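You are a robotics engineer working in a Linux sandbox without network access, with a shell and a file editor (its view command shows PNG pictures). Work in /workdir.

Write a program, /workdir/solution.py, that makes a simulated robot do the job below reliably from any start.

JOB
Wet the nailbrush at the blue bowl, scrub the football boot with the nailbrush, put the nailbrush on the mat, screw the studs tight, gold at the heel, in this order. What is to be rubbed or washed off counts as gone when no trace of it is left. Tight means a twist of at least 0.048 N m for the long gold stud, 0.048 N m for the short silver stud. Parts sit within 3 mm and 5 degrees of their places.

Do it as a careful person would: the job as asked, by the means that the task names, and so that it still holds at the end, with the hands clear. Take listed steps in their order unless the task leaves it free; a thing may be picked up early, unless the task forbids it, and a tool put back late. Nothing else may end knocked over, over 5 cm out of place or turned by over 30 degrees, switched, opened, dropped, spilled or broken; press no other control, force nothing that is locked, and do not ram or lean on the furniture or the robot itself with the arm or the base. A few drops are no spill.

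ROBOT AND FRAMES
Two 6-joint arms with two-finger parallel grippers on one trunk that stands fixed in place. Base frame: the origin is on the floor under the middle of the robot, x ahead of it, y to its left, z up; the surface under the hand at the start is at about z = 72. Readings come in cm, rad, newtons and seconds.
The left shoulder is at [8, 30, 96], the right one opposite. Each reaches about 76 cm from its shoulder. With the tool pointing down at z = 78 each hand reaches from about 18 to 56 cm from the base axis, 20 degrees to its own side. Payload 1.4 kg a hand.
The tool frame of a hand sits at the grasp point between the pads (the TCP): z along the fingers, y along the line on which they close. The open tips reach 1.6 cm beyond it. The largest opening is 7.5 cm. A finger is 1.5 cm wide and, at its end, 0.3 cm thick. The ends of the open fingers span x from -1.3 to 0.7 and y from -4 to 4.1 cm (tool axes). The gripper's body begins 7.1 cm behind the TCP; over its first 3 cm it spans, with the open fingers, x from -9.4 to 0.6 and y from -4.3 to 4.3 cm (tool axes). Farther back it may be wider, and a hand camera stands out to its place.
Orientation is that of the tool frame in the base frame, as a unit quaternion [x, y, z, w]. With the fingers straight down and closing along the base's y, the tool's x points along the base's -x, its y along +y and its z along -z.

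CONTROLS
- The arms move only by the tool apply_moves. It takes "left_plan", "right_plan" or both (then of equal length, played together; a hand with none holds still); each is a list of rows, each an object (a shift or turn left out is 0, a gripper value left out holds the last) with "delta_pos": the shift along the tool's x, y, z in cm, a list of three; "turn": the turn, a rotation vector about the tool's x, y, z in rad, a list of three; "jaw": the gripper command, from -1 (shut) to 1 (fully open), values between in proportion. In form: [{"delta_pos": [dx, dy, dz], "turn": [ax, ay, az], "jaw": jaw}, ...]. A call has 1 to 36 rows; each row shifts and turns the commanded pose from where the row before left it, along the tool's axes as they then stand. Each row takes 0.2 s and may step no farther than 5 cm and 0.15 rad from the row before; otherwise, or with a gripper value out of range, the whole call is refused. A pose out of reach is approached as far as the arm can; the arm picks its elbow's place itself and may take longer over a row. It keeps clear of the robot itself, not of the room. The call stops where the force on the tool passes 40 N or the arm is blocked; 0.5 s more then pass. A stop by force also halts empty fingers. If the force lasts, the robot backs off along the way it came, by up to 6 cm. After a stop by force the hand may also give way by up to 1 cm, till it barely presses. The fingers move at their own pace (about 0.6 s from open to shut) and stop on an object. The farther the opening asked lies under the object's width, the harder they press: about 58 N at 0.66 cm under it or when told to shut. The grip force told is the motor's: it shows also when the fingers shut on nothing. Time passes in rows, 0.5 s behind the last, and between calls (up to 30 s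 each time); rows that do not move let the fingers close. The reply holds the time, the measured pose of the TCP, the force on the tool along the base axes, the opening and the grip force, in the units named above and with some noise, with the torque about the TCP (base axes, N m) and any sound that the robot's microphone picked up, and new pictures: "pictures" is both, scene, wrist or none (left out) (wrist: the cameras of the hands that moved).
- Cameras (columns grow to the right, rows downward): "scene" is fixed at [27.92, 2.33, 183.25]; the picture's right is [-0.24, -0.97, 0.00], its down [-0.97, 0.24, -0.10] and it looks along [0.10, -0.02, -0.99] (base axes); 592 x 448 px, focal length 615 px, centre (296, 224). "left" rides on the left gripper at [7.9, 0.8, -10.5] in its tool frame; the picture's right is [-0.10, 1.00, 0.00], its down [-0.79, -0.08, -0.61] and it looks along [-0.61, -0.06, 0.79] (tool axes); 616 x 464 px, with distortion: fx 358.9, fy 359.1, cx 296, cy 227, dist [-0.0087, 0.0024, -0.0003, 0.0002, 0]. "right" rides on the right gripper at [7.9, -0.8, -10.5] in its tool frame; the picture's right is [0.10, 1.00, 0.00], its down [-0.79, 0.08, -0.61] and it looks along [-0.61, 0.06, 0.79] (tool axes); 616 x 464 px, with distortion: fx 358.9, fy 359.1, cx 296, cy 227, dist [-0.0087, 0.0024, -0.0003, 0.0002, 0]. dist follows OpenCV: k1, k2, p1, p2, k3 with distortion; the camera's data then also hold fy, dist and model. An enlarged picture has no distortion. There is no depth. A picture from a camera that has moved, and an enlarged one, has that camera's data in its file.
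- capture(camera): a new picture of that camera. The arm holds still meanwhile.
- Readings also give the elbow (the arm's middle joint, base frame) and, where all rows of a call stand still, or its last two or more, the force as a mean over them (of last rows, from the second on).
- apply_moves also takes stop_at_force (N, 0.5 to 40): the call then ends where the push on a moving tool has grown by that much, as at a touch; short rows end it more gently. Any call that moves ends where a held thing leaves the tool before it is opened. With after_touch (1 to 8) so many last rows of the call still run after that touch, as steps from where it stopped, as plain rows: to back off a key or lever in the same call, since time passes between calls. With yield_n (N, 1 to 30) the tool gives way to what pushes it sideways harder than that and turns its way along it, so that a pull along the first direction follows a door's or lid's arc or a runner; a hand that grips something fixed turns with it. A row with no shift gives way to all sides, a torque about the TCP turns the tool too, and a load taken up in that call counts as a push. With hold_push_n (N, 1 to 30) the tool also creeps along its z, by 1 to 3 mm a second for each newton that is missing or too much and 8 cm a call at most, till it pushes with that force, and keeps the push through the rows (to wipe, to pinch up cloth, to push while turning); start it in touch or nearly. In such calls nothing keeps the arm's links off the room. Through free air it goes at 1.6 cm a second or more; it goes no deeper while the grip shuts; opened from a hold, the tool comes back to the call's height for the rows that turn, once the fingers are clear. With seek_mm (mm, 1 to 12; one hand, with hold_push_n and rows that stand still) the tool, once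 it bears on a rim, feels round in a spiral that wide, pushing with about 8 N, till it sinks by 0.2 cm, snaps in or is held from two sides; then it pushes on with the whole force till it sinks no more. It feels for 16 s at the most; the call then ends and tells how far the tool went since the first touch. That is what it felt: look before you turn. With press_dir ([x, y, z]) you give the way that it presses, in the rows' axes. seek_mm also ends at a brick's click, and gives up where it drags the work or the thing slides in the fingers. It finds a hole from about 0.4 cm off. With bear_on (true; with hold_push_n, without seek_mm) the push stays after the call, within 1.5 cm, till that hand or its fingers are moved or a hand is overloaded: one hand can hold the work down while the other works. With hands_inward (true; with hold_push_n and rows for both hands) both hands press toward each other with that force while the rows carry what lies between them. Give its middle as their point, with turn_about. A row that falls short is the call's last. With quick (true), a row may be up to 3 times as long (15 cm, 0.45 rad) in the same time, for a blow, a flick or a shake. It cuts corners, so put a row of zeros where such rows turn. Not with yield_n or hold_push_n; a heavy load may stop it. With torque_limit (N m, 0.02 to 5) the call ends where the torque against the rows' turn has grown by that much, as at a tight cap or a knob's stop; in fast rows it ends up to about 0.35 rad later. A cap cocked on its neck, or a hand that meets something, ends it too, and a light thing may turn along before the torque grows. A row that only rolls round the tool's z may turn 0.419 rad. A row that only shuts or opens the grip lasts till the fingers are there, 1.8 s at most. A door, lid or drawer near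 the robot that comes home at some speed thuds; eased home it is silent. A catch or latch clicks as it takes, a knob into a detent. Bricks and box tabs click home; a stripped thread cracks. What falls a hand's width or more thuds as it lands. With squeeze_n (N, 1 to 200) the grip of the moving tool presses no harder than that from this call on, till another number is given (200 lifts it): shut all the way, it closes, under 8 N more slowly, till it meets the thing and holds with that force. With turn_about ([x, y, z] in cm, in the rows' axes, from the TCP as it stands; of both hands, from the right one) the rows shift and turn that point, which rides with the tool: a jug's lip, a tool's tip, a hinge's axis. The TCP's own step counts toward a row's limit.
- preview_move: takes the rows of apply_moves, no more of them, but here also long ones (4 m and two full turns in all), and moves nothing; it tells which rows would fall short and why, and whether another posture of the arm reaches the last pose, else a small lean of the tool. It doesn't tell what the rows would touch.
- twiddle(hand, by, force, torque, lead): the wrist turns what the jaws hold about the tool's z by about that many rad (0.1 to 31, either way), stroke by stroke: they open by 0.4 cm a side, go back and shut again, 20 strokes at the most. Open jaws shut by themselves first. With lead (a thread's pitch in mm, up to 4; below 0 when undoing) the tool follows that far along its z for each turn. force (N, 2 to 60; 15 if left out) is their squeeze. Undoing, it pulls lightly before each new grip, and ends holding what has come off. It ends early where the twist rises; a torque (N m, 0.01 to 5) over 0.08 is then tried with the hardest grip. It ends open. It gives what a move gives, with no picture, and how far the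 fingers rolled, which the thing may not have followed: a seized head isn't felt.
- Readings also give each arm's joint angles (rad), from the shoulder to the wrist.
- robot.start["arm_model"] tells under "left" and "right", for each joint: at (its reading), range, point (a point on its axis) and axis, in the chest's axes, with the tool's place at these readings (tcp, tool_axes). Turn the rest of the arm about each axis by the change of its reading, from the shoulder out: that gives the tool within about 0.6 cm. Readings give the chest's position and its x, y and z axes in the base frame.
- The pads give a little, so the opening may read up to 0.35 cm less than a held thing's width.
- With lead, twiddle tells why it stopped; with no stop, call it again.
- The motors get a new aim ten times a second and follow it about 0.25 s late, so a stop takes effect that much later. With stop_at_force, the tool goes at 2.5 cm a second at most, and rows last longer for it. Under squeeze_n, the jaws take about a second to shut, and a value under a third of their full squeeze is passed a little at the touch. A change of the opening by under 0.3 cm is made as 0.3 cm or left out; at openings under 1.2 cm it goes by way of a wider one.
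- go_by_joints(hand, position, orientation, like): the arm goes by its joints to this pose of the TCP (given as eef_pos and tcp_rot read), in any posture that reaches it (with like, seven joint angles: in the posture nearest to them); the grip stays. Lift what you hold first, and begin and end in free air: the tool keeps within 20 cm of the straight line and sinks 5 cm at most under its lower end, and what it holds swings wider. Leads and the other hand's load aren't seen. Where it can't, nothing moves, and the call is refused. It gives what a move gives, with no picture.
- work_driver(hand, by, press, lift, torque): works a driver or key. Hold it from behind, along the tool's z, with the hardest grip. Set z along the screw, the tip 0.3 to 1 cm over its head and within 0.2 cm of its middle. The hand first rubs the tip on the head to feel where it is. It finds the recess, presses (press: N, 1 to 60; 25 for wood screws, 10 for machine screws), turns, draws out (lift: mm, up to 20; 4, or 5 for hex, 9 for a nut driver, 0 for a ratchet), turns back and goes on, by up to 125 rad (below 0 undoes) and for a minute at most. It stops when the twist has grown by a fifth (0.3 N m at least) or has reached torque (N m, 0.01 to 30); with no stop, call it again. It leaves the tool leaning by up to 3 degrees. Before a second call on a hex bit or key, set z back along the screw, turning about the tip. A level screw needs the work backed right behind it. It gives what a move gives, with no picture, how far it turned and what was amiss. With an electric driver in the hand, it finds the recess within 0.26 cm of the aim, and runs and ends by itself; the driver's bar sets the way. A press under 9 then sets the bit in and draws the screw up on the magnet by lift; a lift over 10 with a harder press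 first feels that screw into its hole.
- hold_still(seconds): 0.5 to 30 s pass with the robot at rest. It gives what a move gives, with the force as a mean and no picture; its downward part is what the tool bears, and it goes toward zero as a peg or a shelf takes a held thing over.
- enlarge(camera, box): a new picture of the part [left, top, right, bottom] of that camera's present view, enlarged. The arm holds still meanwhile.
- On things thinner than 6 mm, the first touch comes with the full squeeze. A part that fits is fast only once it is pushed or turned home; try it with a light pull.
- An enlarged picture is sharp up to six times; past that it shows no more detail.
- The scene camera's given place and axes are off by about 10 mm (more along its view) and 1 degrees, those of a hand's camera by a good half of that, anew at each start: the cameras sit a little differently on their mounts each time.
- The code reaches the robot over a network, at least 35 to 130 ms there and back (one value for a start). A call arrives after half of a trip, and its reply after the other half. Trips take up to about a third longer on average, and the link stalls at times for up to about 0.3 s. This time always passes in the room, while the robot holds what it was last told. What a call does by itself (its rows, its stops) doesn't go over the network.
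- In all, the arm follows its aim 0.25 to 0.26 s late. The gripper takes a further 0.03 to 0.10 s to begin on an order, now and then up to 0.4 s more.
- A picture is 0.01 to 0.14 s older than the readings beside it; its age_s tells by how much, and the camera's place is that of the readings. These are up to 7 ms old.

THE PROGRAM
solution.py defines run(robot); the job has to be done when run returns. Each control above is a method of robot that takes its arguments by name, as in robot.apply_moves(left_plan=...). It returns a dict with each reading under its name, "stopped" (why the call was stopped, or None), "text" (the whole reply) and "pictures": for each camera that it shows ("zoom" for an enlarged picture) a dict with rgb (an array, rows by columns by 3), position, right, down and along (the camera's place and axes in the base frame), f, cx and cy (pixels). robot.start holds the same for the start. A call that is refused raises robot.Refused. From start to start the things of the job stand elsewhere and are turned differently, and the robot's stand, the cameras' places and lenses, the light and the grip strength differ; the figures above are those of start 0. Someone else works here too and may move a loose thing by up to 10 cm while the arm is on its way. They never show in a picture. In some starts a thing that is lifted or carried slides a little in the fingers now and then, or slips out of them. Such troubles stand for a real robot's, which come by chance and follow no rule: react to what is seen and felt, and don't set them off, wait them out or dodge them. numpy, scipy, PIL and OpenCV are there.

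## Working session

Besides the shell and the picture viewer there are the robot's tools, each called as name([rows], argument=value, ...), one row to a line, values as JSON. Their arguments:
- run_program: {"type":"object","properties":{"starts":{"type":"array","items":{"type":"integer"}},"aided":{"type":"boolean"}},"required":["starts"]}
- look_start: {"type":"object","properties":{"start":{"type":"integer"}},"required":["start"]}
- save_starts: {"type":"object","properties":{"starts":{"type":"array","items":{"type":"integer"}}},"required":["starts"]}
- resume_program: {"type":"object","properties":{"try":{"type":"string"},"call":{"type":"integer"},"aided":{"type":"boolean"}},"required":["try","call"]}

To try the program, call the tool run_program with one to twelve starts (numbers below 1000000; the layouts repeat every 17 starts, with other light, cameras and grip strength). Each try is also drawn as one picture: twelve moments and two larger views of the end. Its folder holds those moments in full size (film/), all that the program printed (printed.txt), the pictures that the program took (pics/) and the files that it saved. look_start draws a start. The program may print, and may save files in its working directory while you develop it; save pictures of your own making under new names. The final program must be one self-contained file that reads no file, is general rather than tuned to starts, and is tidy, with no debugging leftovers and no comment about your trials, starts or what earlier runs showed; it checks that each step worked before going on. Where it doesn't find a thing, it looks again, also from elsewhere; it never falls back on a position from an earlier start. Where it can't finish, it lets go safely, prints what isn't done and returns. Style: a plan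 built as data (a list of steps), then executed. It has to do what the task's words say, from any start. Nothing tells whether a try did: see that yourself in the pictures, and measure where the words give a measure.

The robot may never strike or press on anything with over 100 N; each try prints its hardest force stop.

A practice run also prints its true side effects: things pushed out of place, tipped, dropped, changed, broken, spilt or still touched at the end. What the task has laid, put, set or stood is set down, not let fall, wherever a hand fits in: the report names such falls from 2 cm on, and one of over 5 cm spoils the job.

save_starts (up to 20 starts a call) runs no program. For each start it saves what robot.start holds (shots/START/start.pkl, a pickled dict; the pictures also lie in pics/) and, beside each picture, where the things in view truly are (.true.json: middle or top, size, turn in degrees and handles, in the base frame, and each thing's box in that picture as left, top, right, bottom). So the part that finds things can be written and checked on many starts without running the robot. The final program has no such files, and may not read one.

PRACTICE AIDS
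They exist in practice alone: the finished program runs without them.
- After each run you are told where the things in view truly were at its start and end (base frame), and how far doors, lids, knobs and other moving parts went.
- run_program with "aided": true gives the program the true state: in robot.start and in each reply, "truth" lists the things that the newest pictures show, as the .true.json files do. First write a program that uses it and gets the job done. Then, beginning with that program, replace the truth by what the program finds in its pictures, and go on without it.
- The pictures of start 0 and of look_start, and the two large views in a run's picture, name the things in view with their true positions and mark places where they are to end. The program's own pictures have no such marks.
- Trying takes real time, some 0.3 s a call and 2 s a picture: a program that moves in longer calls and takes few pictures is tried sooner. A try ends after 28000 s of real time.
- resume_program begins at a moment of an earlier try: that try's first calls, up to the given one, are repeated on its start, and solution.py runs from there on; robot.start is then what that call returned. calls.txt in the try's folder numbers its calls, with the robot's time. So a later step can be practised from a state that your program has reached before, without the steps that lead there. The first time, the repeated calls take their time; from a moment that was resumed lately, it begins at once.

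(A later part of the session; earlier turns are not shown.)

```bash
cd /workdir; cat src/p7_wash.py
```

```text
# ---------------------------------------------------------------- washing

PINCH = np.array([0, 0, 0.8])             # the point between the pads that goes to the middle of the brush's back
DIP = 3.5                                 # how far the bristles go below the rim
SOLE_LANES, SOLE_ENDS = (0.0, 1.0, -1.0), (-10.2, 11.7)
SCRUB_FORCE, SCRUB_DRAG = 3.0, 0.4        # N, and the share of it that moves the brush along


def standing_brush(foot, yaw, pitch=0.0):
    R = spin(UP, yaw) @ spin((0, 1, 0), pitch)
    return Brush(foot + BRUSH[2] * R[:, 2], R)


def raised(pose, height, up=UP):
    return pose[0] + height * up, pose[1]


def brush_grips(brush):
    """Tool poses that take a brush from above, each with its drawback: across its back, or from back to bristles."""
    if abs(brush.R[2, 1]) > abs(brush.axis[2]):
        up, centre, rises = brush.R[:, 1], brush.p - BRUSH[2] / 2 * brush.axis, (0.2, 0.7)
    else:
        up, centre, rises = brush.axis, brush.middle, (-0.15,) if brush.axis[2] > 0 else (0.2, 0.6)
    up = up * np.sign(up[2])
    for end, lean, shift, rise in itertools.product((1, -1), np.arange(-10, 61, 5) * DEG, (0, -1.5, -3, -4), rises):
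        along = end * brush.R[:, 0]
        R = np.array([along, np.cross(up, along), up]).T @ attitude(0, lean)
        yield (centre + rise * up + shift * along - R @ PINCH, R), -0.25 * shift + 1.2 * max(0, abs(lean - 0.65) - 0.15) + rise - rises[0]


def squared(held):
    """A brush in the tool's frame as the shut jaws leave it; held across its back, with its x pointing away from the wrist."""
    across = np.array([0, 1.0, 0])
    if abs(held.axis[1]) > 0.7:
        along, axis = unit(held.R[:, 0] * (1 - across)), across * np.sign(held.axis[1])
        return held.placed(held.p * (1 - across) + BRUSH[2] / 2 * axis, np.array([along, np.cross(axis, along), axis]).T)
    axis = unit(held.axis * (1 - across))
    return held.placed(held.p * (1 - across), np.array([np.cross(across, axis), across, axis]).T)


def usable(held):
    """Whether a brush is held with its bristles free and away from the hand."""
    return held.axis[2] < -0.1


def firm(held):
    """Whether the pads still cover enough of the brush's back."""
    return (PINCH - held.middle) @ held.axis < 0.4


class Washer(Surveyor):
    """Wets the brush, scrubs the sole and puts the brush away."""

    def __init__(self, robot):
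        super().__init__(robot)
        self.known = {}

    # -- plans

    def best_setting(self, arm, held, places, lift, opening=BRUSH[1], skip=()):
        """Of some (brush, drawback) pairs the one that an arm reaches with most ease, and that ease."""
        skip = (self.scene.brush, *skip)
        poses = [held.holder(brush) for brush, _ in places]
        room = np.min([self.scene.room(arm, [raised(pose, up) for pose in poses], opening, skip) for up in (-0.3, lift)], 0)
        ease = np.where(room > 0.15, np.minimum(room, 1.2) + 2 - [drawback for _, drawback in places], -1.0)
        return places[ease.argmax()][0], ease.max()

    def dips(self, arm):
        bowl = self.scene.bowl
        for turn, pitch in itertools.product(np.arange(-45, 46, 15) * DEG, np.array([0, -5, -10, 5]) * DEG):
            brush = standing_brush(bowl.p - DIP * UP, heading(bowl.p - arm.base) + turn, pitch)
            yield brush.placed(brush.p + (bowl.p - brush.middle) * [1, 1, 0], brush.R), 0.2 * abs(turn) + 6 * abs(pitch)

    def stows(self, arm):
        mat = self.scene.mat
        for turn, along in itertools.product(np.arange(-180, 180, 10) * DEG, np.arange(-4, 4.1, 1.0)):
            reach = abs(spin(UP, turn)[:2, :2]) @ BRUSH[:2] / 2 + [abs(along), 0]
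            yield (standing_brush(mat.p + along * mat.R[:, 0], heading(mat.R[:, 0]) + turn),
                   0.15 * abs(along) + 0.6 * np.clip(reach + 1.0 - MAT / 2, 0, None).sum())

    def lanes(self, arm, held):
        """The heading at which an arm scrubs the whole sole with most ease, and that ease."""
        boot = self.scene.boot
        ends = boot.world([(x, y, 0) for x in SOLE_LANES[1:] for y in SOLE_ENDS])
        yaws = heading(boot.p - arm.base) + np.arange(-60, 61, 10) * DEG
        poses = [raised(held.holder(standing_brush(end, yaw)), up) for yaw in yaws for end in ends for up in (-0.3, 2.5)]
        room = self.scene.room(arm, poses, BRUSH[1], (self.scene.brush,)).reshape(len(yaws), -1).min(1)
        ease = np.where(room > 0.15, np.minimum(room, 1.2) + 2 - 0.5 * abs(np.sin(yaws - boot.yaw)), -1.0)
        return yaws[ease.argmax()], ease.max()

    def ease(self, arm, held, use):
        """How well a grip serves a use: one of the arm's own, or (the arm to take over, its uses)."""
        if use == "pass":
            return self.best_pass(arm, held)[0]
        if use == "dip":
            return self.best_setting(arm, held, list(self.dips(arm)), 7)[1]
        if use == "stow":
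            return self.best_setting(arm, held, list(self.stows(arm)), 3, 6.0)[1]
        if use == "scrub":
            return self.lanes(arm, held)[1]
        return self.best_setting(arm, held, self.relays(*use), 3, 6.0)[1]

    def best_grip(self, arm, brush, uses):
        """The grip (pose and opening) on a brush that serves some uses best, and how well."""
        grips, best = list(brush_grips(brush)), (None, -1.0)
        for opening in (FULL_OPENING, 5.4):
            room = np.min([self.scene.room(arm, [raised(pose, up) for pose, _ in grips], min(opening, 7.0), (self.scene.brush,))
                           for up in (0, 2, 4)], 0)
            worth = np.where(room > 0.15, np.minimum(room, 1.2) + 2 - [drawback for _, drawback in grips], -1.0)
            for i in np.argsort(-worth):
                if worth[i] <= max(best[1], 0):
                    break
                held, ease = squared(brush.seen_from(grips[i][0])), worth[i]
                for use in uses if usable(held) else ["pass"]:
                    if ease > best[1]:
                        key = arm.side, use, *np.round(np.r_[held.p, held.axis], 1)
                            self.known[key] = self.ease(arm, held, use)
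                        ease = min(ease, self.known[key] - grips[i][1])
                best = max(best, ((grips[i][0], opening), ease), key=lambda b: b[1])
            if best[1] > 0:
                break
        return best

    def best_pass(self, giver, held):
        """How the other hand best takes a brush over in the air: the ease, the brush there, and the brush in that hand."""
        taker, scene, model = self.other(giver), self.scene, standing_brush(np.zeros(3), 0.0)
        giving, spheres = held.holder(model), np.vstack([hand_spheres(width, taker.mount[0][1]) for width in (BRUSH[1], 6.5)])
        solids = hand_solids(giving, BRUSH[1]) + hand_solids(giving, 5.5) + wrist_solids(giving)
        grips = []
        for (p, R), drawback in brush_grips(model):
            gap = min((solid_distance(p + up * UP + spheres[:, :3] @ R.T, solids) - spheres[:, 3]).min() for up in (0, 3))
            grips += [((p, R), min(gap, 1.2) + 2 - drawback)] if gap > 0.4 else []
        angles = np.arange(-180, 180, 22.5) * DEG
        turns = (spin(UP, angles)[:, None, None] @ spin((0, 1, 0), [-0.5, 0, 0.5])[:, None] @ spin((1, 0, 0), angles)).reshape(-1, 3, 3)
        places = scene.boot.world(list(itertools.product((-15, -7, 1), (-30, -22, -14, -6), (-3, 3, 9))))
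        places, turns = np.repeat(places, len(turns), 0), np.tile(turns, (len(places), 1, 1))

        def postures(arm, pose, chosen):
            return arm.joints(places[chosen] + turns[chosen] @ pose[0], turns[chosen] @ pose[1])

        def roomy(arm, poses, chosen):
            for pose in poses:
                chosen = chosen[arm.chain.margin(postures(arm, pose, chosen)) > 0.06]
            return chosen

        best = -1.0, None, None
        reached = roomy(giver, (giving, raised(giving, -6, giving[1][:, 2])), np.arange(len(places)))
        for grip, worth in sorted(grips, key=lambda grip: -grip[1])[:12:2]:
            chosen = roomy(taker, (grip, raised(grip, 4)), reached) if worth > best[0] else []
            if len(chosen):
                chosen = chosen[np.argsort(places[chosen, 2], kind="stable")][::1 + len(chosen) // 200]
                mine, theirs = postures(giver, giving, chosen), postures(taker, grip, chosen)
                links = giver.chain.forward(mine)[2][:, 2:, None] - taker.chain.forward(theirs)[2][:, None, 2:]
                room = np.min([scene.clearance(giver, mine, 5.5, held, (scene.brush,)) - 2, scene.clearance(taker, theirs, 6.5, None, (scene.brush,)) - 2,
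                               np.linalg.norm(links, axis=3).min((1, 2)) - 20], 0)
                margin = np.minimum(giver.chain.margin(mine), taker.chain.margin(theirs))
                ease = np.where(room > 0, worth - 0.04 * (places[chosen, 2] - scene.table - 11) - 3 * np.clip(0.2 - margin, 0, 1), -1.0)
                i = chosen[ease.argmax()]
                best = max(best, (ease.max(), model.carried((places[i], turns[i])), model.seen_from(grip)), key=lambda b: b[0])
        return best

    def relays(self, taker, uses):
        """Places on the sole, or else on the mat, from which an arm can take the brush over for its uses."""
        if (taker, uses) not in self.known:
            scene, places = self.scene, []
            feet = [(scene.boot.world([0, y, 0]), 0.0) for y in (-8, -5)]
            feet += [(scene.mat.p + y * scene.mat.R[:, 0], 0.5) for y in (-3, 0, 3)]
            for (foot, drawback), yaw in itertools.product(feet, np.arange(-90, 90, 15) * DEG):
                brush = standing_brush(foot, yaw)
                ease = self.best_grip(taker, brush, uses)[1]
                places += [(standing_brush(foot, yaw + end), 3.2 - ease + drawback if ease > 0 else 9) for end in (0, np.pi)]
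            self.known[taker, uses] = places
        return self.known[taker, uses]

    # -- handling

    def lost_brush(self, arm):
        """Whether the brush has left a hand; if so, take it to lie below and get the hand out of the way."""
        if not isinstance(arm.held, Brush) or abs(arm.opening - BRUSH[1]) < 0.6:
            return False
        brush, arm.held, self.scene.searched = arm.load(), None, False
        self.scene.brush = standing_brush(np.r_[brush.middle[:2], self.scene.ground(brush.middle)], heading(brush.R[:, 0]))
        arm.set_opening(5.4)
        arm.rise(np.clip(self.scene.brush.p[2] + 6 - arm.pose()[0][2], 0.5, 6))
        return True

    def feel_brush(self, arm):
        """Make sure that the brush is still in the hand, and see how it has turned or slid there; the picture."""
        view = arm.view(self.robot.capture(camera=arm.side)["pictures"][arm.side])
        if self.lost_brush(arm):
            raise Trouble("the brush left the hand")
        (p, R), guess, closing = arm.pose(), arm.load(), abs(arm.held.R[1]) > 0.7
        silhouettes = [Silhouette(view, guess.middle, radius=12)]
        seen, slid = (fit_brush(guess, silhouettes, np.r_[np.where(closing, 0.02, slide), np.where(closing, 0.1, 0.003)], p + R @ PINCH)
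                      for slide in (0.005, 0.3))
        seen = slid if slid.score > seen.score + 0.02 else seen
        self.scene.brush, arm.held = None, squared(seen.seen_from(arm.pose())) if seen.score > 0.5 else arm.held
        return view

    def grasp_brush(self, arm, pose, opening, up=UP):
        """Come down on the brush along a direction, and shut the jaws on it."""
        scene, held = self.scene, self.scene.brush.seen_from(pose)
        arm.set_opening(opening)
        scene.travel(arm, raised(pose, 4, up))
        for height in (0.8, 0):
            if not self.see_brush(arm) or np.linalg.norm(held.holder(scene.brush)[0] - pose[0]) > 2.5:
                raise Trouble("the brush is not where it was")
            arm.line(raised(held.holder(scene.brush), height, up), step=1.2)
        self.see_brush(arm)
        arm.set_opening(0, rest=6, squeeze_n=60)
        if abs(arm.opening - BRUSH[1]) > 0.6:
            arm.set_opening(opening, rest=4)
            arm.line(raised(arm.pose(), 4, up), step=1.2)
            raise Trouble("the jaws missed the brush")
        arm.held, scene.brush = squared(scene.brush.seen_from(arm.pose())), None

    def take_brush(self, arm, grip):
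        self.grasp_brush(arm, *grip)
        arm.rise(3)
        self.feel_brush(arm)

    def pass_brush(self, giver):
        """Have the other hand take a brush that is held the wrong way round."""
        taker, scene = self.other(giver), self.scene
        _, brush, held = self.best_pass(giver, giver.held)
        if brush is None:
            raise Trouble("the brush cannot be passed from hand to hand")
        self.park(taker)
        scene.travel(giver, giver.held.holder(brush))
        giver.relax()
        self.feel_brush(giver)
        scene.brush = giver.load()
        self.grasp_brush(taker, held.holder(scene.brush), 6.5, scene.brush.axis)
        giver.held = None
        giver.set_opening(5.5, rest=4)
        giver.line(raised(giver.pose(), -6, giver.pose()[1][:, 2]), step=1.2)
        self.park(giver)

    def set_brush(self, arm, place):
        self.scene.travel(arm, raised(arm.held.holder(place), 3))
        self.feel_brush(arm)
        arm.line(raised(arm.held.holder(place), -0.6), step=0.8, rest=2)
        arm.relax()
        brush, arm.held = arm.load(), None
        self.scene.brush = standing_brush(np.r_[brush.foot[:2], place.foot[2]], heading(brush.R[:, 0]))
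        arm.set_opening(6.0, rest=3)
        arm.rise(4)
        arm.set_opening(FULL_OPENING)

    def pick_brush(self, choices):
        """Find the brush and take it by the first of some choices that can be had: a hand, and lists of uses for its grip."""
        scene = self.scene

        def choose():
            for hand, wanted in choices:
                grips = [self.best_grip(hand, scene.brush, uses) for uses in wanted]
                grip, ease = grips[0] if grips[0][1] > max(0, grips[-1][1] - 0.6) else grips[-1]
                if ease > 0:
                    return hand, grip
            return (self.left if scene.brush.p[1] > 0 else self.right), None

        looker = choose()[0]
        self.find_brush(looker)
        if not scene.searched and scene.brush.p[2] < scene.boot.p[2] and box_distance(scene.boot.local(scene.brush.middle), *STUD_AREA) < 5:
            self.survey()
            looker = None
        hand, grip = choose()
        if hand is not looker:
            self.find_brush(hand)
            hand, grip = choose()
        if grip is None:
            raise Trouble("the brush cannot be taken")
        self.park(self.other(hand))
        self.take_brush(hand, grip)

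    def hold_brush(self, arm, use, wish=()):
        """Get the brush into a hand in a grip that serves a use, and if it can be, a further one."""
        other, options, relay = self.other(arm), [(use, *wish), (use,)], [((arm, (use,)),)]
        for _ in range(8):
            holder = arm if arm.held else other if other.held else None
            if holder is None:
                self.pick_brush([(arm, options), (other, relay), (arm, relay)])
                continue
            self.feel_brush(holder)
            if not usable(holder.held):
                self.pass_brush(holder)
                continue
            if holder is arm and firm(arm.held) and self.ease(arm, arm.held, use) > 0:
                return
            choices = [self.best_setting(holder, holder.held, self.relays(arm, uses), 3, 6.0) for uses in options]
            place, ease = choices[0] if choices[0][1] > choices[1][1] - 0.6 else choices[1]
            if ease <= 0:
                raise Trouble("there is no place to pass the brush on")
            self.park(self.other(holder))
            self.set_brush(holder, place)
        raise Trouble("no grip on the brush will serve")

    # -- steps

    def wet_brush(self):
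        arm, scene = self.right, self.scene
        if not self.left.held:
            self.locate(arm, "bowl")
        self.hold_brush(arm, "dip", [(self.left, ("scrub",))])
        self.park(self.left)
        place = self.best_setting(arm, arm.held, list(self.dips(arm)), 7)[0]
        for height in (7.5, 4.5):
            bowl = scene.bowl.p
            scene.travel(arm, raised(arm.held.holder(place), height))
            dry = self.feel_brush(arm)
            dry.solids.append(arm.load().solid())
            if not self.see_bowl(dry, 1.0) or np.linalg.norm(scene.bowl.p - bowl) > 2.5:
                raise Trouble("the bowl is not where it was")
            place = place.placed(place.p + scene.bowl.p - bowl, place.R)
        pose, before = arm.held.holder(place), bristle_tone(dry, arm.load())
        for depth in (0, 0.4):
            arm.line(raised(pose, 4), step=1)
            arm.settle(raised(pose, 4), PINCH, (0.15, 0.15, 0.3), tries=2)
            arm.line(raised(pose, -depth), step=0.6, rest=12)
            under = scene.bowl.p[2] - arm.load().foot[2] > DIP - 0.3
            arm.line(raised(pose, 4.5), step=0.6, rest=12)
            if bristle_tone(self.feel_brush(arm), arm.load()) < 0.85 * before or (under and depth):
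                return
        raise Trouble("the bristles did not get wet")

    def mud_left(self, arm):
        """Area (square cm) of the sole that looks stained from every side; a shadow moves with the hand."""
        boot, grain = self.scene.boot, 0.1
        local = np.stack(np.meshgrid(np.arange(-5.5, 5.5, grain), np.arange(-12, 12.5, grain), [0], indexing="ij"), -1)[:, :, 0]
        bare = (sole_distance(local[..., 0], local[..., 1]) < -1.1) & (np.linalg.norm(local[..., None, :] - SOCKETS, axis=-1).min(-1) > 1.3)
        points, stained, used = boot.world(local), bare.copy(), []
        while len(used) < 4 and stained.sum() > 10:
            doubtful = points[stained][::1 + stained.sum() // 150]
            shown = self.visit(arm, doubtful, (22, 27, 33), used)
            part = doubtful[shown] if shown.any() else doubtful
            view = arm.zoom((part.min(0) + part.max(0)) / 2, 1.4 * np.linalg.norm(np.ptp(part, axis=0)) + 8)
            seen = view.shows(points.reshape(-1, 3), [arm.load().solid()]).reshape(bare.shape)
            seen = (bare & ndimage.binary_erosion(seen, iterations=7, border_value=1)).astype(np.float32)
            tone = np.log(view.colours(points, grain).mean(-1) + 5)
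            tone = cv2.GaussianBlur(tone * seen, (0, 0), 2) / np.maximum(cv2.GaussianBlur(seen, (0, 0), 2), 1e-6)
            clean = cv2.erode(cv2.dilate(tone * seen, np.ones((31, 31))) + 9 * (1 - seen), np.ones((31, 31)))
            stained &= (seen == 0) | (clean - tone > 0.03)
        return stained.sum() * grain ** 2

    def scrub_round(self, arm, force):
        self.hold_brush(arm, "scrub", ["stow"])
        self.park(self.right)
        boot, yaw = self.scene.boot, self.lanes(arm, arm.held)[0]

        def at(x, y, height=0.0):
            return raised(arm.held.holder(standing_brush(boot.world([x, y, 0]), yaw)), height)

        self.scene.travel(arm, at(0, 0, 2.5))
        self.feel_brush(arm)
        if not firm(arm.held):
            raise Trouble("the brush has slid in the fingers")
        arm.resync()
        poses = between(arm.pose(), at(0, 0), 0.8)
        forces = [np.zeros(3)] * len(poses)
        for x, y in [*itertools.product(SOLE_LANES * 3, SOLE_ENDS), (0, 0)]:
            stroke = between(poses[-1], at(x, y), 2.2)
            forces += [force * (SCRUB_DRAG * unit(stroke[-1][0] - poses[-1][0]) - UP)] * len(stroke)
            poses += stroke
        arm.push(poses + between(poses[-1], at(0, 0, 2.5), 0.9), forces + [np.zeros(3)] * 4, arm.held.foot)
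        self.feel_brush(arm)

    def scrub(self):
        """Scrub till no mud shows, and one round more; wet the brush again if the mud stays."""
        arm, force, mud = self.left, SCRUB_FORCE, np.inf
        for _ in range(5):
            self.scrub_round(arm, force)
            before, mud = mud, self.mud_left(arm)
            if mud <= 0.1:
                return self.scrub_round(arm, force)
            if mud > 0.6 * before:
                force = min(1.2 * force, 1.45 * SCRUB_FORCE)
        self.wet_brush()
        raise Trouble("some mud is left")

    def stow_brush(self):
        arm = self.left if self.left.held and self.ease(self.left, self.left.held, "stow") > 2 else self.right
        self.hold_brush(arm, "stow")
        self.locate(arm, "mat")
        self.set_brush(arm, self.best_setting(arm, arm.held, list(self.stows(arm)), 3, 6.0)[0])
        if not self.brush_on_mat(arm):
            raise Trouble("the brush is not on the mat")

    def brush_on_mat(self, arm):
        self.find_brush(arm)
        brush, mat = self.scene.brush, self.scene.mat
        return rectangle(MAT)(*((brush.spheres()[:, :3] - mat.p) @ mat.R).T[:2]).max() <= 0

    def check_brush(self):
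        """See that the brush still lies on the mat, and put it back if it does not."""
        if not (self.left.held or self.right.held):
            self.locate(self.right, "mat")
            if self.brush_on_mat(self.right):
                return
        self.stow_brush()


def bristle_tone(view, brush):
    """Brightness of the bristles at the near end of a held brush, against that of its back."""
    def tone(low, high):
        y, z = np.meshgrid(np.linspace(-1, 1, 60), np.linspace(low, high, 20))
        return np.percentile(view.colours(brush.p + np.stack([0 * y - 4.7, y, z], -1) @ brush.R.T, 0.02)[..., 0], 70)

    return tone(-3.1, -2.4) / tone(-1.3, -0.6)
```

```bash
cd /workdir; cat src/exp.py; cat src/off.py; ls runs | tail -30
```

```text
import json
LOG=[]
def truth(robot,arm=None):
    r=robot.capture(camera=arm.side if arm else 'scene'); return r['truth']
def near(T,p,name='stud'):
    c=[t for t in T if name in t['name']]
    return min(c,key=lambda t:np.linalg.norm(np.array(t['centre'])-p)) if c else None
def quick_cal(sc,arm,count=7):
    boot=sc.boot
    p,R=arm.pose(); arm.line((p+[0,0,7],R),rest=0); arm.resync()
    q,eye=sc.lookouts(arm,boot.sockets,(22,27,33,40))
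    steep=unit(eye-boot.p)[:,2]; k=steep>min(.5,steep.max()-.15); q,eye=q[k],eye[k]
    for g in spread_out(q,q[np.linalg.norm(q-np.median(q,0),axis=1).argmin()],count):
        sc.travel(arm,arm.pose_at(g)); v=arm.look()
        arm.brightest=np.maximum(arm.brightest,v.rgb.max(2))
        ok=boot.sight(arm,v)
        if ok: rms=arm.calibrate()
        log('cal',len(q),g,ok,len(arm.sightings[-1][2]) if ok else 0,round(rms,2) if ok else '')
    arm.tips=finger_tips(arm); rms=arm.calibrate()
    e=arm.error;log('calibrated',arm.side,arm.tips is not None,round(rms,2),'off',e[:6]/DEG,'shift',e[6:9],'cam',e[9:12],e[12:15]/DEG,'lash',(BACKLASH+e[16:])/DEG)
def guard(f):
    def run(robot):
        import traceback
        try: f(robot)
        except Exception as e:
            log(traceback.format_exc()); print('EXC',repr(e)[:100])
    return run
def save_state(name,*arms):
    pickle.dump([{k:v for k,v in a.__dict__.items() if k not in('robot','reply','lens','chain')}|{'chain':a.chain.__dict__} for a in arms],open(name,'wb'))

def startno():
    return int(os.getcwd().split('start')[-1])
import os
def gpoint(lean):
    d=np.array([np.sin(lean),0,np.cos(lean)]); f=np.array([-np.cos(lean),0,np.sin(lean)])
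    s=np.clip(.2*(1/np.tan(max(lean,.01))-np.tan(lean)),-.35,.7)
    return np.array([.5,0,1.58])-.25*d+s*f
def at(point,yaw,lean,G=None):
    R=attitude(yaw,lean); return point-R@(gpoint(lean) if G is None else G),R
def say(tag,arm,G=np.zeros(3),ref=np.zeros(3)):
    p,R=arm.pose(); r=arm.reply
    print(tag,'t%.0f'%r['clock'],'at',p+R@G-ref,'yaw %.1f'%(heading(R[:,1])/DEG-90),'open %.2f'%arm.opening,'grip',r[arm.side+'_grip_force'],'F',arm.force,'M',r[arm.side+'_moment'],r['stopped'] or '', ' '.join(l for l in r['text'].split('\n') if 'sound' in l or 'hear' in l))
def tz(robot,arm,point,width,ref):
    import json
    arm.lens.p,arm.lens.R=arm.camera(arm.pose()); size=arm.lens.size
    half=size/2*np.clip(width*arm.lens.scale(point)/size[0],1/6,1.); mid=np.clip(arm.lens.pixels(point),half,size-half)
    r=robot.enlarge(camera=arm.side,box=[float(v) for v in np.r_[mid-half,mid+half]])
    t=near(r.get('truth',[]),point)
    if t: print('   truth',np.array(t['centre'])-ref,t['yaw'],t['tilt'])
    return arm.view(r['pictures']['zoom']),t
_log=open('log.txt','w')
def log(*a):
    _print(*a,file=_log,flush=True)
def say(tag,arm,G=np.zeros(3),ref=np.zeros(3)):
    p,R=arm.pose(); r=arm.reply
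    log(tag,'t%.0f'%r['clock'],'at',p+R@G-ref,'yaw %.1f'%(heading(R[:,1])/DEG-90),'open %.2f'%arm.opening,'grip',r[arm.side+'_grip_force'],'F',arm.force,'M',r[arm.side+'_moment'],r['stopped'] or '', [l for l in r['text'].split('\n') if not l.startswith(('left','right','chest','clock','stopped'))] or '')
TR={}
def tz(robot,arm,point,width):
    arm.lens.p,arm.lens.R=arm.camera(arm.pose()); size=arm.lens.size
    half=size/2*np.clip(width*arm.lens.scale(point)/size[0],1/6,1.); mid=np.clip(arm.lens.pixels(point),half,size-half)
    r=robot.enlarge(camera=arm.side,box=[float(v) for v in np.r_[mid-half,mid+half]])
    TR['t']=near(r.get('truth',[]),point)
    return arm.view(r['pictures']['zoom'])
def tt(ref=0):
    t=TR['t']; return 'truth %s %d/%d'%(np.array(t['centre'])-ref,t['yaw'],t['tilt']) if t else ''
NPIC=[0]
def keep(view,*bodies,sk=None):
    from PIL import Image
    im=(255*(view.rgb/255)**.7).astype(np.uint8).copy()
    for b in bodies:
        P,A,L=b.edges(view.p)
        if sk is not None: k=sk.visible(P); P,A=P[k],A[k]
        for a,c in zip(view.pixels(P-.025*A),view.pixels(P+.025*A)): cv2.line(im,tuple((a*16).astype(int)),tuple((c*16).astype(int)),(255,0,255),1,cv2.LINE_AA,4)
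    NPIC[0]+=1; Image.fromarray(im).save('fit%03d.jpg'%NPIC[0],quality=85); return NPIC[0]
DATA=[]
def stash(tag,view,arm,**k):
    DATA.append(dict(tag=tag,view={a:b for a,b in view.__dict__.items() if a!='rgb'},png=cv2.imencode('.png',view.rgb)[1],pose=arm.pose(),opening=arm.opening,truth=TR.get('t'),q=arm.q,sense=arm.sense,
        **{a:(b.__dict__ if isinstance(b,Body) else b) for a,b in k.items()}))
    with open('data.pkl','ab') as f: pickle.dump(DATA.pop(),f)
def spy(robot):
    """log every zoom's truth"""
    real=robot.enlarge
    def enlarge(**k):
        r=real(**k); TR['all']=r.get('truth',[]); return r
    robot.enlarge=enlarge
    g=globals(); w=g['watch']
    def watch(arm,guess,*a,**k):
        s,sk=w(arm,guess,*a,**k); TR['t']=near(TR['all'],s.middle); i=keep(sk.view,s,sk=sk); h=s.seen_from(arm.pose())
        if TR.get('stash'): stash('watch',sk.view,arm,stud=s,guess=guess)
        log('  see',i,s.kind[0],'%.2f'%s.score,'mid',s.middle,'tilt %.1f yaw %.1f'%(s.tilt/DEG,heading(s.R[:,0])/DEG),'in',h.middle,tt()); return s,sk
    g['watch']=watch
def say(tag,arm,G=np.zeros(3),ref=np.zeros(3)):
    p,R=arm.pose(); r=arm.reply
    log(tag,'t%.0f'%r['clock'],'at',p+R@G-ref,'yaw %.1f'%(heading(R[:,1])/DEG-90),'open %.2f'%arm.opening,'grip',r[arm.side+'_grip_force'],'F',arm.force,'M',r[arm.side+'_moment'],r['stopped'] or '', [l for l in r['text'].split('\n') if not l.startswith(('left','right','chest','clock','stop'))] or '')
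STD=('clock','_eef_pos','_tcp_rot','_contact_force','_moment','_opening','_grip_force','_joint angles','_elbow','chest','_mean force','picture','joints allow','stops so far')
def tap(robot):
    """log odd reply lines, keep newest truth"""
    for name in ('apply_moves','go_by_joints','capture','enlarge','hold_still'):
        def w(real=getattr(robot,name),name=name,**k):
            r=real(**k); TR['clock']=r.get('clock',TR.get('clock')); TR['n']=TR.get('n',0)+1
            if r.get('truth'): TR['all']=r['truth']
            odd=[l for l in r['text'].split('\n') if l.strip() and not any(s in l.split(':')[0] for s in STD)]
            if name in('apply_moves','go_by_joints') and (odd or r['stopped']): log('    !',TR['n'],name,r['stopped'],' / '.join(odd)[:300])
            return r
        setattr(robot,name,w)
def trace(obj,*names):
    for name in names:
        def w(*a,real=getattr(obj,name),name=name,**k):
            log('t%.0f #%d'%(TR.get('clock') or 0,TR.get('n',0)),name,*[x.side if isinstance(x,Arm) else x for x in a if isinstance(x,(str,Arm,int,float))])
            return real(*a,**k)
        setattr(obj,name,w)
def tru(name,p=0):
    t=near(TR.get('all',[]),p,name); return 'truth %s y%s t%s'%(t.get('centre',t.get('top')),t.get('yaw'),t.get('tilt')) if t else 'truth -'
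def over(v,b):
    im=(255*(v.rgb/255)**.7).astype(np.uint8).copy(); m=red_parts(v).astype(np.uint8)
    cv2.drawContours(im,cv2.findContours(m,cv2.RETR_LIST,cv2.CHAIN_APPROX_NONE)[0],-1,(255,255,0),1)
    for H,c in((BACK_HULL,(0,255,255)),(BRISTLE_HULL,(0,0,255))):
        cv2.polylines(im,[cv2.convexHull((16*v.pixels(b.p+H@b.R.T).clip(-2000,2000)).astype(np.int32))],True,c,1,cv2.LINE_AA,4)
    NPIC[0]+=1; cv2.imwrite('fit%03d.jpg'%NPIC[0],im[...,::-1]); return NPIC[0]
def spy_large(J):
    g=globals(); f=g['fit_brush']
    def fit_brush(guess,sils,*a,**k):
        b=f(guess,sils,*a,**k); TR['fit']=TR.get('fit',[])[-1:]+[b]; TR['view']=sils[-1].view; return b
    g['fit_brush']=fit_brush
    def tell(tag,b,*more):
        log('   '+tag,over(TR['view'],b),'/'.join('%.2f'%x.score for x in TR['fit']),(b.p-1.85*b.axis+TR.get('off',0)).round(1),'y%.0f t%.1f'%(heading(b.R[:,0])/DEG,b.tilt/DEG),*more,tru('brush')); TR['fit']=[]
    def make_out_brush(*a,real=J.make_out_brush):
        r=real(*a); tell('found %s'%r,J.scene.brush); return r
    def see_brush(arm,real=J.see_brush):
        r=real(arm); tell('brush %s'%r,TR['fit'][-1]); return r
    def feel_brush(arm,real=J.feel_brush):
        r=real(arm); tell('held',arm.load(),'in',arm.held.middle.round(1),'lean %.0f'%(hand_lean(arm.held)/DEG),'o%.2f'%arm.opening); return r
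    def see_bowl(view,d,real=J.see_bowl):
        r=real(view,d); b=J.scene.bowl; log('   bowl',r,keep(view,b),'%.2f'%b.score,(b.p+TR.get('off',0)).round(1),tru('bowl')); return r
    for w in (make_out_brush,see_brush,feel_brush,see_bowl): setattr(J,w.__name__,w)
def freeze(J,name='state.pkl'):
    """pickle a station's state for resume_program"""
    import types
    def enc(o):
        if isinstance(o,(Arm,Chain,View,Boot,Body,Scene)): return ('@',type(o).__name__,{k:enc(v) for k,v in o.__dict__.items() if k not in('robot','reply') and not callable(v)})
        if isinstance(o,list): return [enc(x) for x in o]
        return o
    pickle.dump({k:enc(v) for k,v in J.__dict__.items() if k not in('robot','known','debug') and not callable(v)},open(name,'wb')); log('FROZEN',name,'at call',TR.get('n'))
def thaw(robot,name,C):
    def dec(o):
        if isinstance(o,tuple) and len(o)==3 and isinstance(o[0],str) and o[0]=='@':
            K=globals()[o[1]]; x=K.__new__(K); x.__dict__.update({k:dec(v) for k,v in o[2].items()})
            if K is Arm: x.robot=robot; x.reply=robot.start
            return x
        if isinstance(o,list): return [dec(x) for x in o]
        return o
    J=C.__new__(C); J.__dict__.update({k:dec(v) for k,v in pickle.load(open(name,'rb')).items()}); J.robot=robot; J.known={}; return J

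def attempt(J,name,*a,tries=4):
    for i in range(tries):
        try:
            for arm in (J.left,J.right):
                if arm.astray: arm.back_off()
            return getattr(J,name)(*a)
        except Trouble as e:
            import traceback; log('TROUBLE',name,e,[f.name for f in traceback.extract_tb(e.__traceback__) if f.name!='w'][1:])
    raise RuntimeError('gave up '+name)
def spy_travel(J):
    for arm in (J.left,J.right):
        def w(real=arm.resync,arm=arm):
            if not arm.astray and abs(arm.aim-arm.q).max()>.05: log('   RESYNC',arm.side,'aim',arm.aim,'q',arm.q)
            real()
        arm.resync=w
def spy_studs(J):
    def desc(s):
        t=near(TR.get('all',[]),s.middle+TR.get('off',0)); h=s.seen_from(J.left.pose())
        return '%s %.2f mid %s t%.0f y%.0f in %s lean %.0f | %s'%(s.kind[0],s.score,s.middle,s.tilt/DEG,heading(s.R[:,0])/DEG,h.middle,hand_lean(h)/DEG,
            '%s %s y%s t%s'%(t['name'][-8:],t['centre'],t.get('yaw'),t.get('tilt')) if t else '-')
    def close_up(*a,real=J.close_up,**k):
        TR['sk']=real(*a,**k); return TR['sk']
    def watch(stud,*a,real=J.watch,**k):
        s,sk=real(stud,*a,**k); log('   see',keep(sk.view,s,sk=sk),desc(s)); return s,sk
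    def examine(*a,real=J.examine,**k):
        s=real(*a,**k); log('   exa',keep(TR['sk'].view,s,sk=TR['sk']),desc(s)); return s
    def find_seat(socket,sk,near_,*a,real=J.find_seat):
        p,sc=real(socket,sk,near_,*a); log('   seat',keep(sk.view,Rings(p,WASHER),sk=sk),'%.2f'%sc,p,p-J.scene.boot.sockets[socket]); return p,sc
    def best_take(stud,socket,real=J.best_take):
        r=real(stud,socket)
        if not TR.get('quiet'):
            h=stud.seen_from(r[1]) if r[1] else None
            log('   take?',stud.kind[0],J.scene.boot.local(stud.middle),'t%.0f'%(stud.tilt/DEG),'%.2f'%r[0],r[2],h and 'in %s lean %.0f yaw %.0f'%(h.middle,hand_lean(h)/DEG,hand_heading(r[1][1])/DEG))
        return r
    def best_lay(socket,real=J.best_lay):
        TR['quiet']=1
        try: s=real(socket)
        finally: TR['quiet']=0
        log('   lay',J.scene.boot.local(s.middle),'t%.0f'%(s.tilt/DEG)); return s
    def swing(*a,real=J.swing,**k):
        r=real(*a,**k); TR['swing']=np.array(r)/DEG; return r
    for f in (close_up,watch,examine,find_seat,best_take,best_lay,swing): setattr(J,f.__name__,f)
    trace(J,'survey','take_stud','lay_stud','start_thread','run_down')
    J.debug=lambda tag:say('    '+tag,J.left,GRIP)
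def freeze(J,name='state.pkl'):
    import cloudpickle_ as cp
    cp.dump(J,name,globals()); log('FROZEN',name,'at call',TR.get('n'))
def thaw(robot,name,C):
    import cloudpickle_ as cp
    return cp.load(robot,name,C,globals())
def spy_all(robot,J):
    import traceback
    tap(robot); spy_travel(J); spy_studs(J); spy_large(J)
    trace(J,'locate','find_brush','pass_brush','take_brush','set_brush','scrub_round')
    def mud_left(arm,real=J.mud_left):
        m=real(arm); log('   MUD %.2f'%m); return m
    J.mud_left=mud_left
    def attempt(step,real=J.attempt):
        def action(*a):
            try: return step.action(*a)
            except Exception as e:
                log('TROUBLE' if isinstance(e,Trouble) else 'BUG',repr(e)[:150],['%s:%d'%(f.name,f.lineno) for f in traceback.extract_tb(e.__traceback__) if 'exp' not in f.filename and '<str' not in f.filename]); raise
        n=TR.get('n'); ok=real(step._replace(action=action))
        if TR.get('n')!=n:
            TR['k']=TR.get('k',0)+1; log('DONE' if ok else 'FAILED',step.goal,'t',TR['clock'],'cpu %.0f'%time.process_time()); freeze(J,'state%02d.pkl'%TR['k'])
        if 'calib' in step.goal and robot.start.get('truth'):
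            b=near(robot.start['truth'],0,'boot')
            if b: TR['off']=np.array([*b['centre'][:2],86.4])-J.scene.boot.p; log('off',-TR['off'])
        return ok
    J.attempt=attempt
import builtins; _print=builtins.print
def print(*a):
    log('PRINT',*a)
    if str(a[0]).startswith(('Not done','The job','EXC')): _print(str(a[0])[:100])
DROPS=[((-13,-34,TABLE),90,7),((-13,-34,TABLE),165,13),('bowl',90,12),('bowl',165,16),('rim',0,12),((-17,-10,BOARD),90,9),
       ((-17,-8,BOARD),165,14),((0,-5,0),90,6),((-5,-6,0),25,6),((8,-19,BOARD),60,10),((-8,-24,TABLE),-90,8),((-12,-8,RACK),0,9)]
def drop_case(J,case):
    arm,sc=J.right,J.scene
    J.locate(arm,'bowl'); J.hold_brush(arm,'dip'); J.park(J.left)
    where,roll,h=DROPS[case]
    p=sc.bowl.p-5*UP+(where=='rim')*np.array([-4.,0,0]) if isinstance(where,str) else sc.boot.world(where)
    for up in (0,2,4,7,10):
        B=[Brush(p+(h+up)*UP,spin(UP,y*DEG)@spin((0,1,0),t*DEG)@spin((1,0,0),s*roll*DEG)) for y in range(-180,180,15) for t in (0,15,30) for s in (1,-1)]
        P=[arm.held.holder(b) for b in B]; room=sc.room(arm,P,7.5); 
        for i in np.argsort(-np.minimum(room,2)+.01*np.arange(len(room))%6/6)[:6]:
            if room[i]>.8:
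                try: sc.travel(arm,P[i])
                except Trouble as e: log('drop travel',e); J.recover(); continue
                log('DROP',case,up,B[i].p,B[i].tilt/DEG); arm.jaw=1.0
                try: arm.send([arm.aim]*8)
                except Stopped: arm.back_off()
                return
    raise RuntimeError('no drop')
import sys; sys.path.insert(0,'/workdir/src'); sys.path.insert(0,'/workdir')
import dev,pickle,json,glob,time; dev.load(globals())
from PIL import Image
from sheet import sheet
def pic(f):
    d=json.load(open(f[:-4]+'.json')); d['rgb']=np.array(Image.open(f).convert('RGB')); return d
def show(ims,cols=4,w=None,out='/workdir/v/a.png'):
    ims=[np.dstack([i]*3) if i.ndim==2 else i for i in ims]
    if w: ims=[cv2.resize(i,(w,w*i.shape[0]//i.shape[1]),interpolation=cv2.INTER_AREA) for i in ims]
    H=max(i.shape[0] for i in ims); W=max(i.shape[1] for i in ims)
    ims=[np.pad(i,((0,H-i.shape[0]),(0,W-i.shape[1]),(0,0))) for i in ims]
    while len(ims)%cols: ims.append(0*ims[0])
    Image.fromarray(np.vstack([np.hstack(ims[i:i+cols]) for i in range(0,len(ims),cols)]).astype(np.uint8)).save(out)
def draw(view,stud,sk=None,crop=1.7,size=380):
    P,A,L=stud.edges(view.p)
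    if sk is not None: k=sk.visible(P); P,A=P[k],A[k]
    c=view.pixels(stud.middle); s=view.scale(stud.middle)*crop; z=size/2/s
    M=np.array([[z,0,size/2-z*c[0]],[0,z,size/2-z*c[1]]])
    im=cv2.warpAffine((255*(view.rgb/255)**.7).astype(np.uint8),M,(size,size),flags=cv2.INTER_CUBIC)
    for a,b in zip(view.pixels(P-.03*A),view.pixels(P+.03*A)):
        cv2.line(im,tuple(((M@[*a,1])*16).astype(int)),tuple(((M@[*b,1])*16).astype(int)),(255,0,255),1,cv2.LINE_AA,4)
    cv2.putText(im,'%s %.2f t%.0f'%(stud.kind[0],stud.score,stud.tilt/DEG),(2,13),0,.45,(255,0,0),1)
    return im
def data(run):
    out=[]
    with open(run+'/data.pkl','rb') as f:
        while True:
            try: d=pickle.load(f)
            except EOFError: return out
            v=View.__new__(View); v.solids=hand_solids(d['pose'],d['opening']); v.__dict__.update(d['view']); v.rgb=cv2.imdecode(d.pop('png'),1); d['view']=v
            for k,b in d.items():
                if isinstance(b,dict) and 'score' in b:
                    C=Stud if 'kind' in b else Rings if 'radii' in b else Brush; o=C.__new__(C); o.__dict__.update(b); d[k]=o
            out.append(d)
def offline(n):
    class R: start=pickle.load(open('/workdir/shots/%d/start.pkl'%n,'rb'))
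    T=pickle.load(open('/workdir/layouts.pkl','rb'))[n]; get=lambda k:[t for t in T if k in t['name']]
    b=get('boot')[0]['centre']; sc=Scene((Arm(R,'left'),Arm(R,'right'))); sc.boot=Boot([b[0],b[1],86.4],0)
    return sc,*sc.arms,get
def station(n,C):
    sc,L,A,get=offline(n); J=C(L.robot); J.scene=sc; J.left,J.right=L,A
    b=get('brush')[0]; sc.brush=Brush(np.r_[b['centre'][:2],76],spin(UP,b['yaw']*DEG)); sc.bowl=Rings(np.r_[get('bowl')[0]['centre'][:2],77],BOWL_RIM); sc.mat=Body(np.array(get('mat')[0]['top']),spin(UP,np.pi/2))
    return J,get
ln=lambda P:'lean %.0f head %.0f'%(np.arccos(-P[1][2,2])/DEG,wrap(hand_heading(P[1]))/DEG) if P else 'NONE'
026_start3
026_start4
026_start5
026_start6
026_start8
026_start9
027_start0
027_start10
027_start11
027_start19
027_start2
027_start4
027_start5
027_start56
027_start62
027_start63
027_start8
027_start9
028_start104
028_start105
028_start107
028_start108
028_start109
028_start111
028_start112
028_start113
028_start114
028_start115
028_start116
028_start118
```

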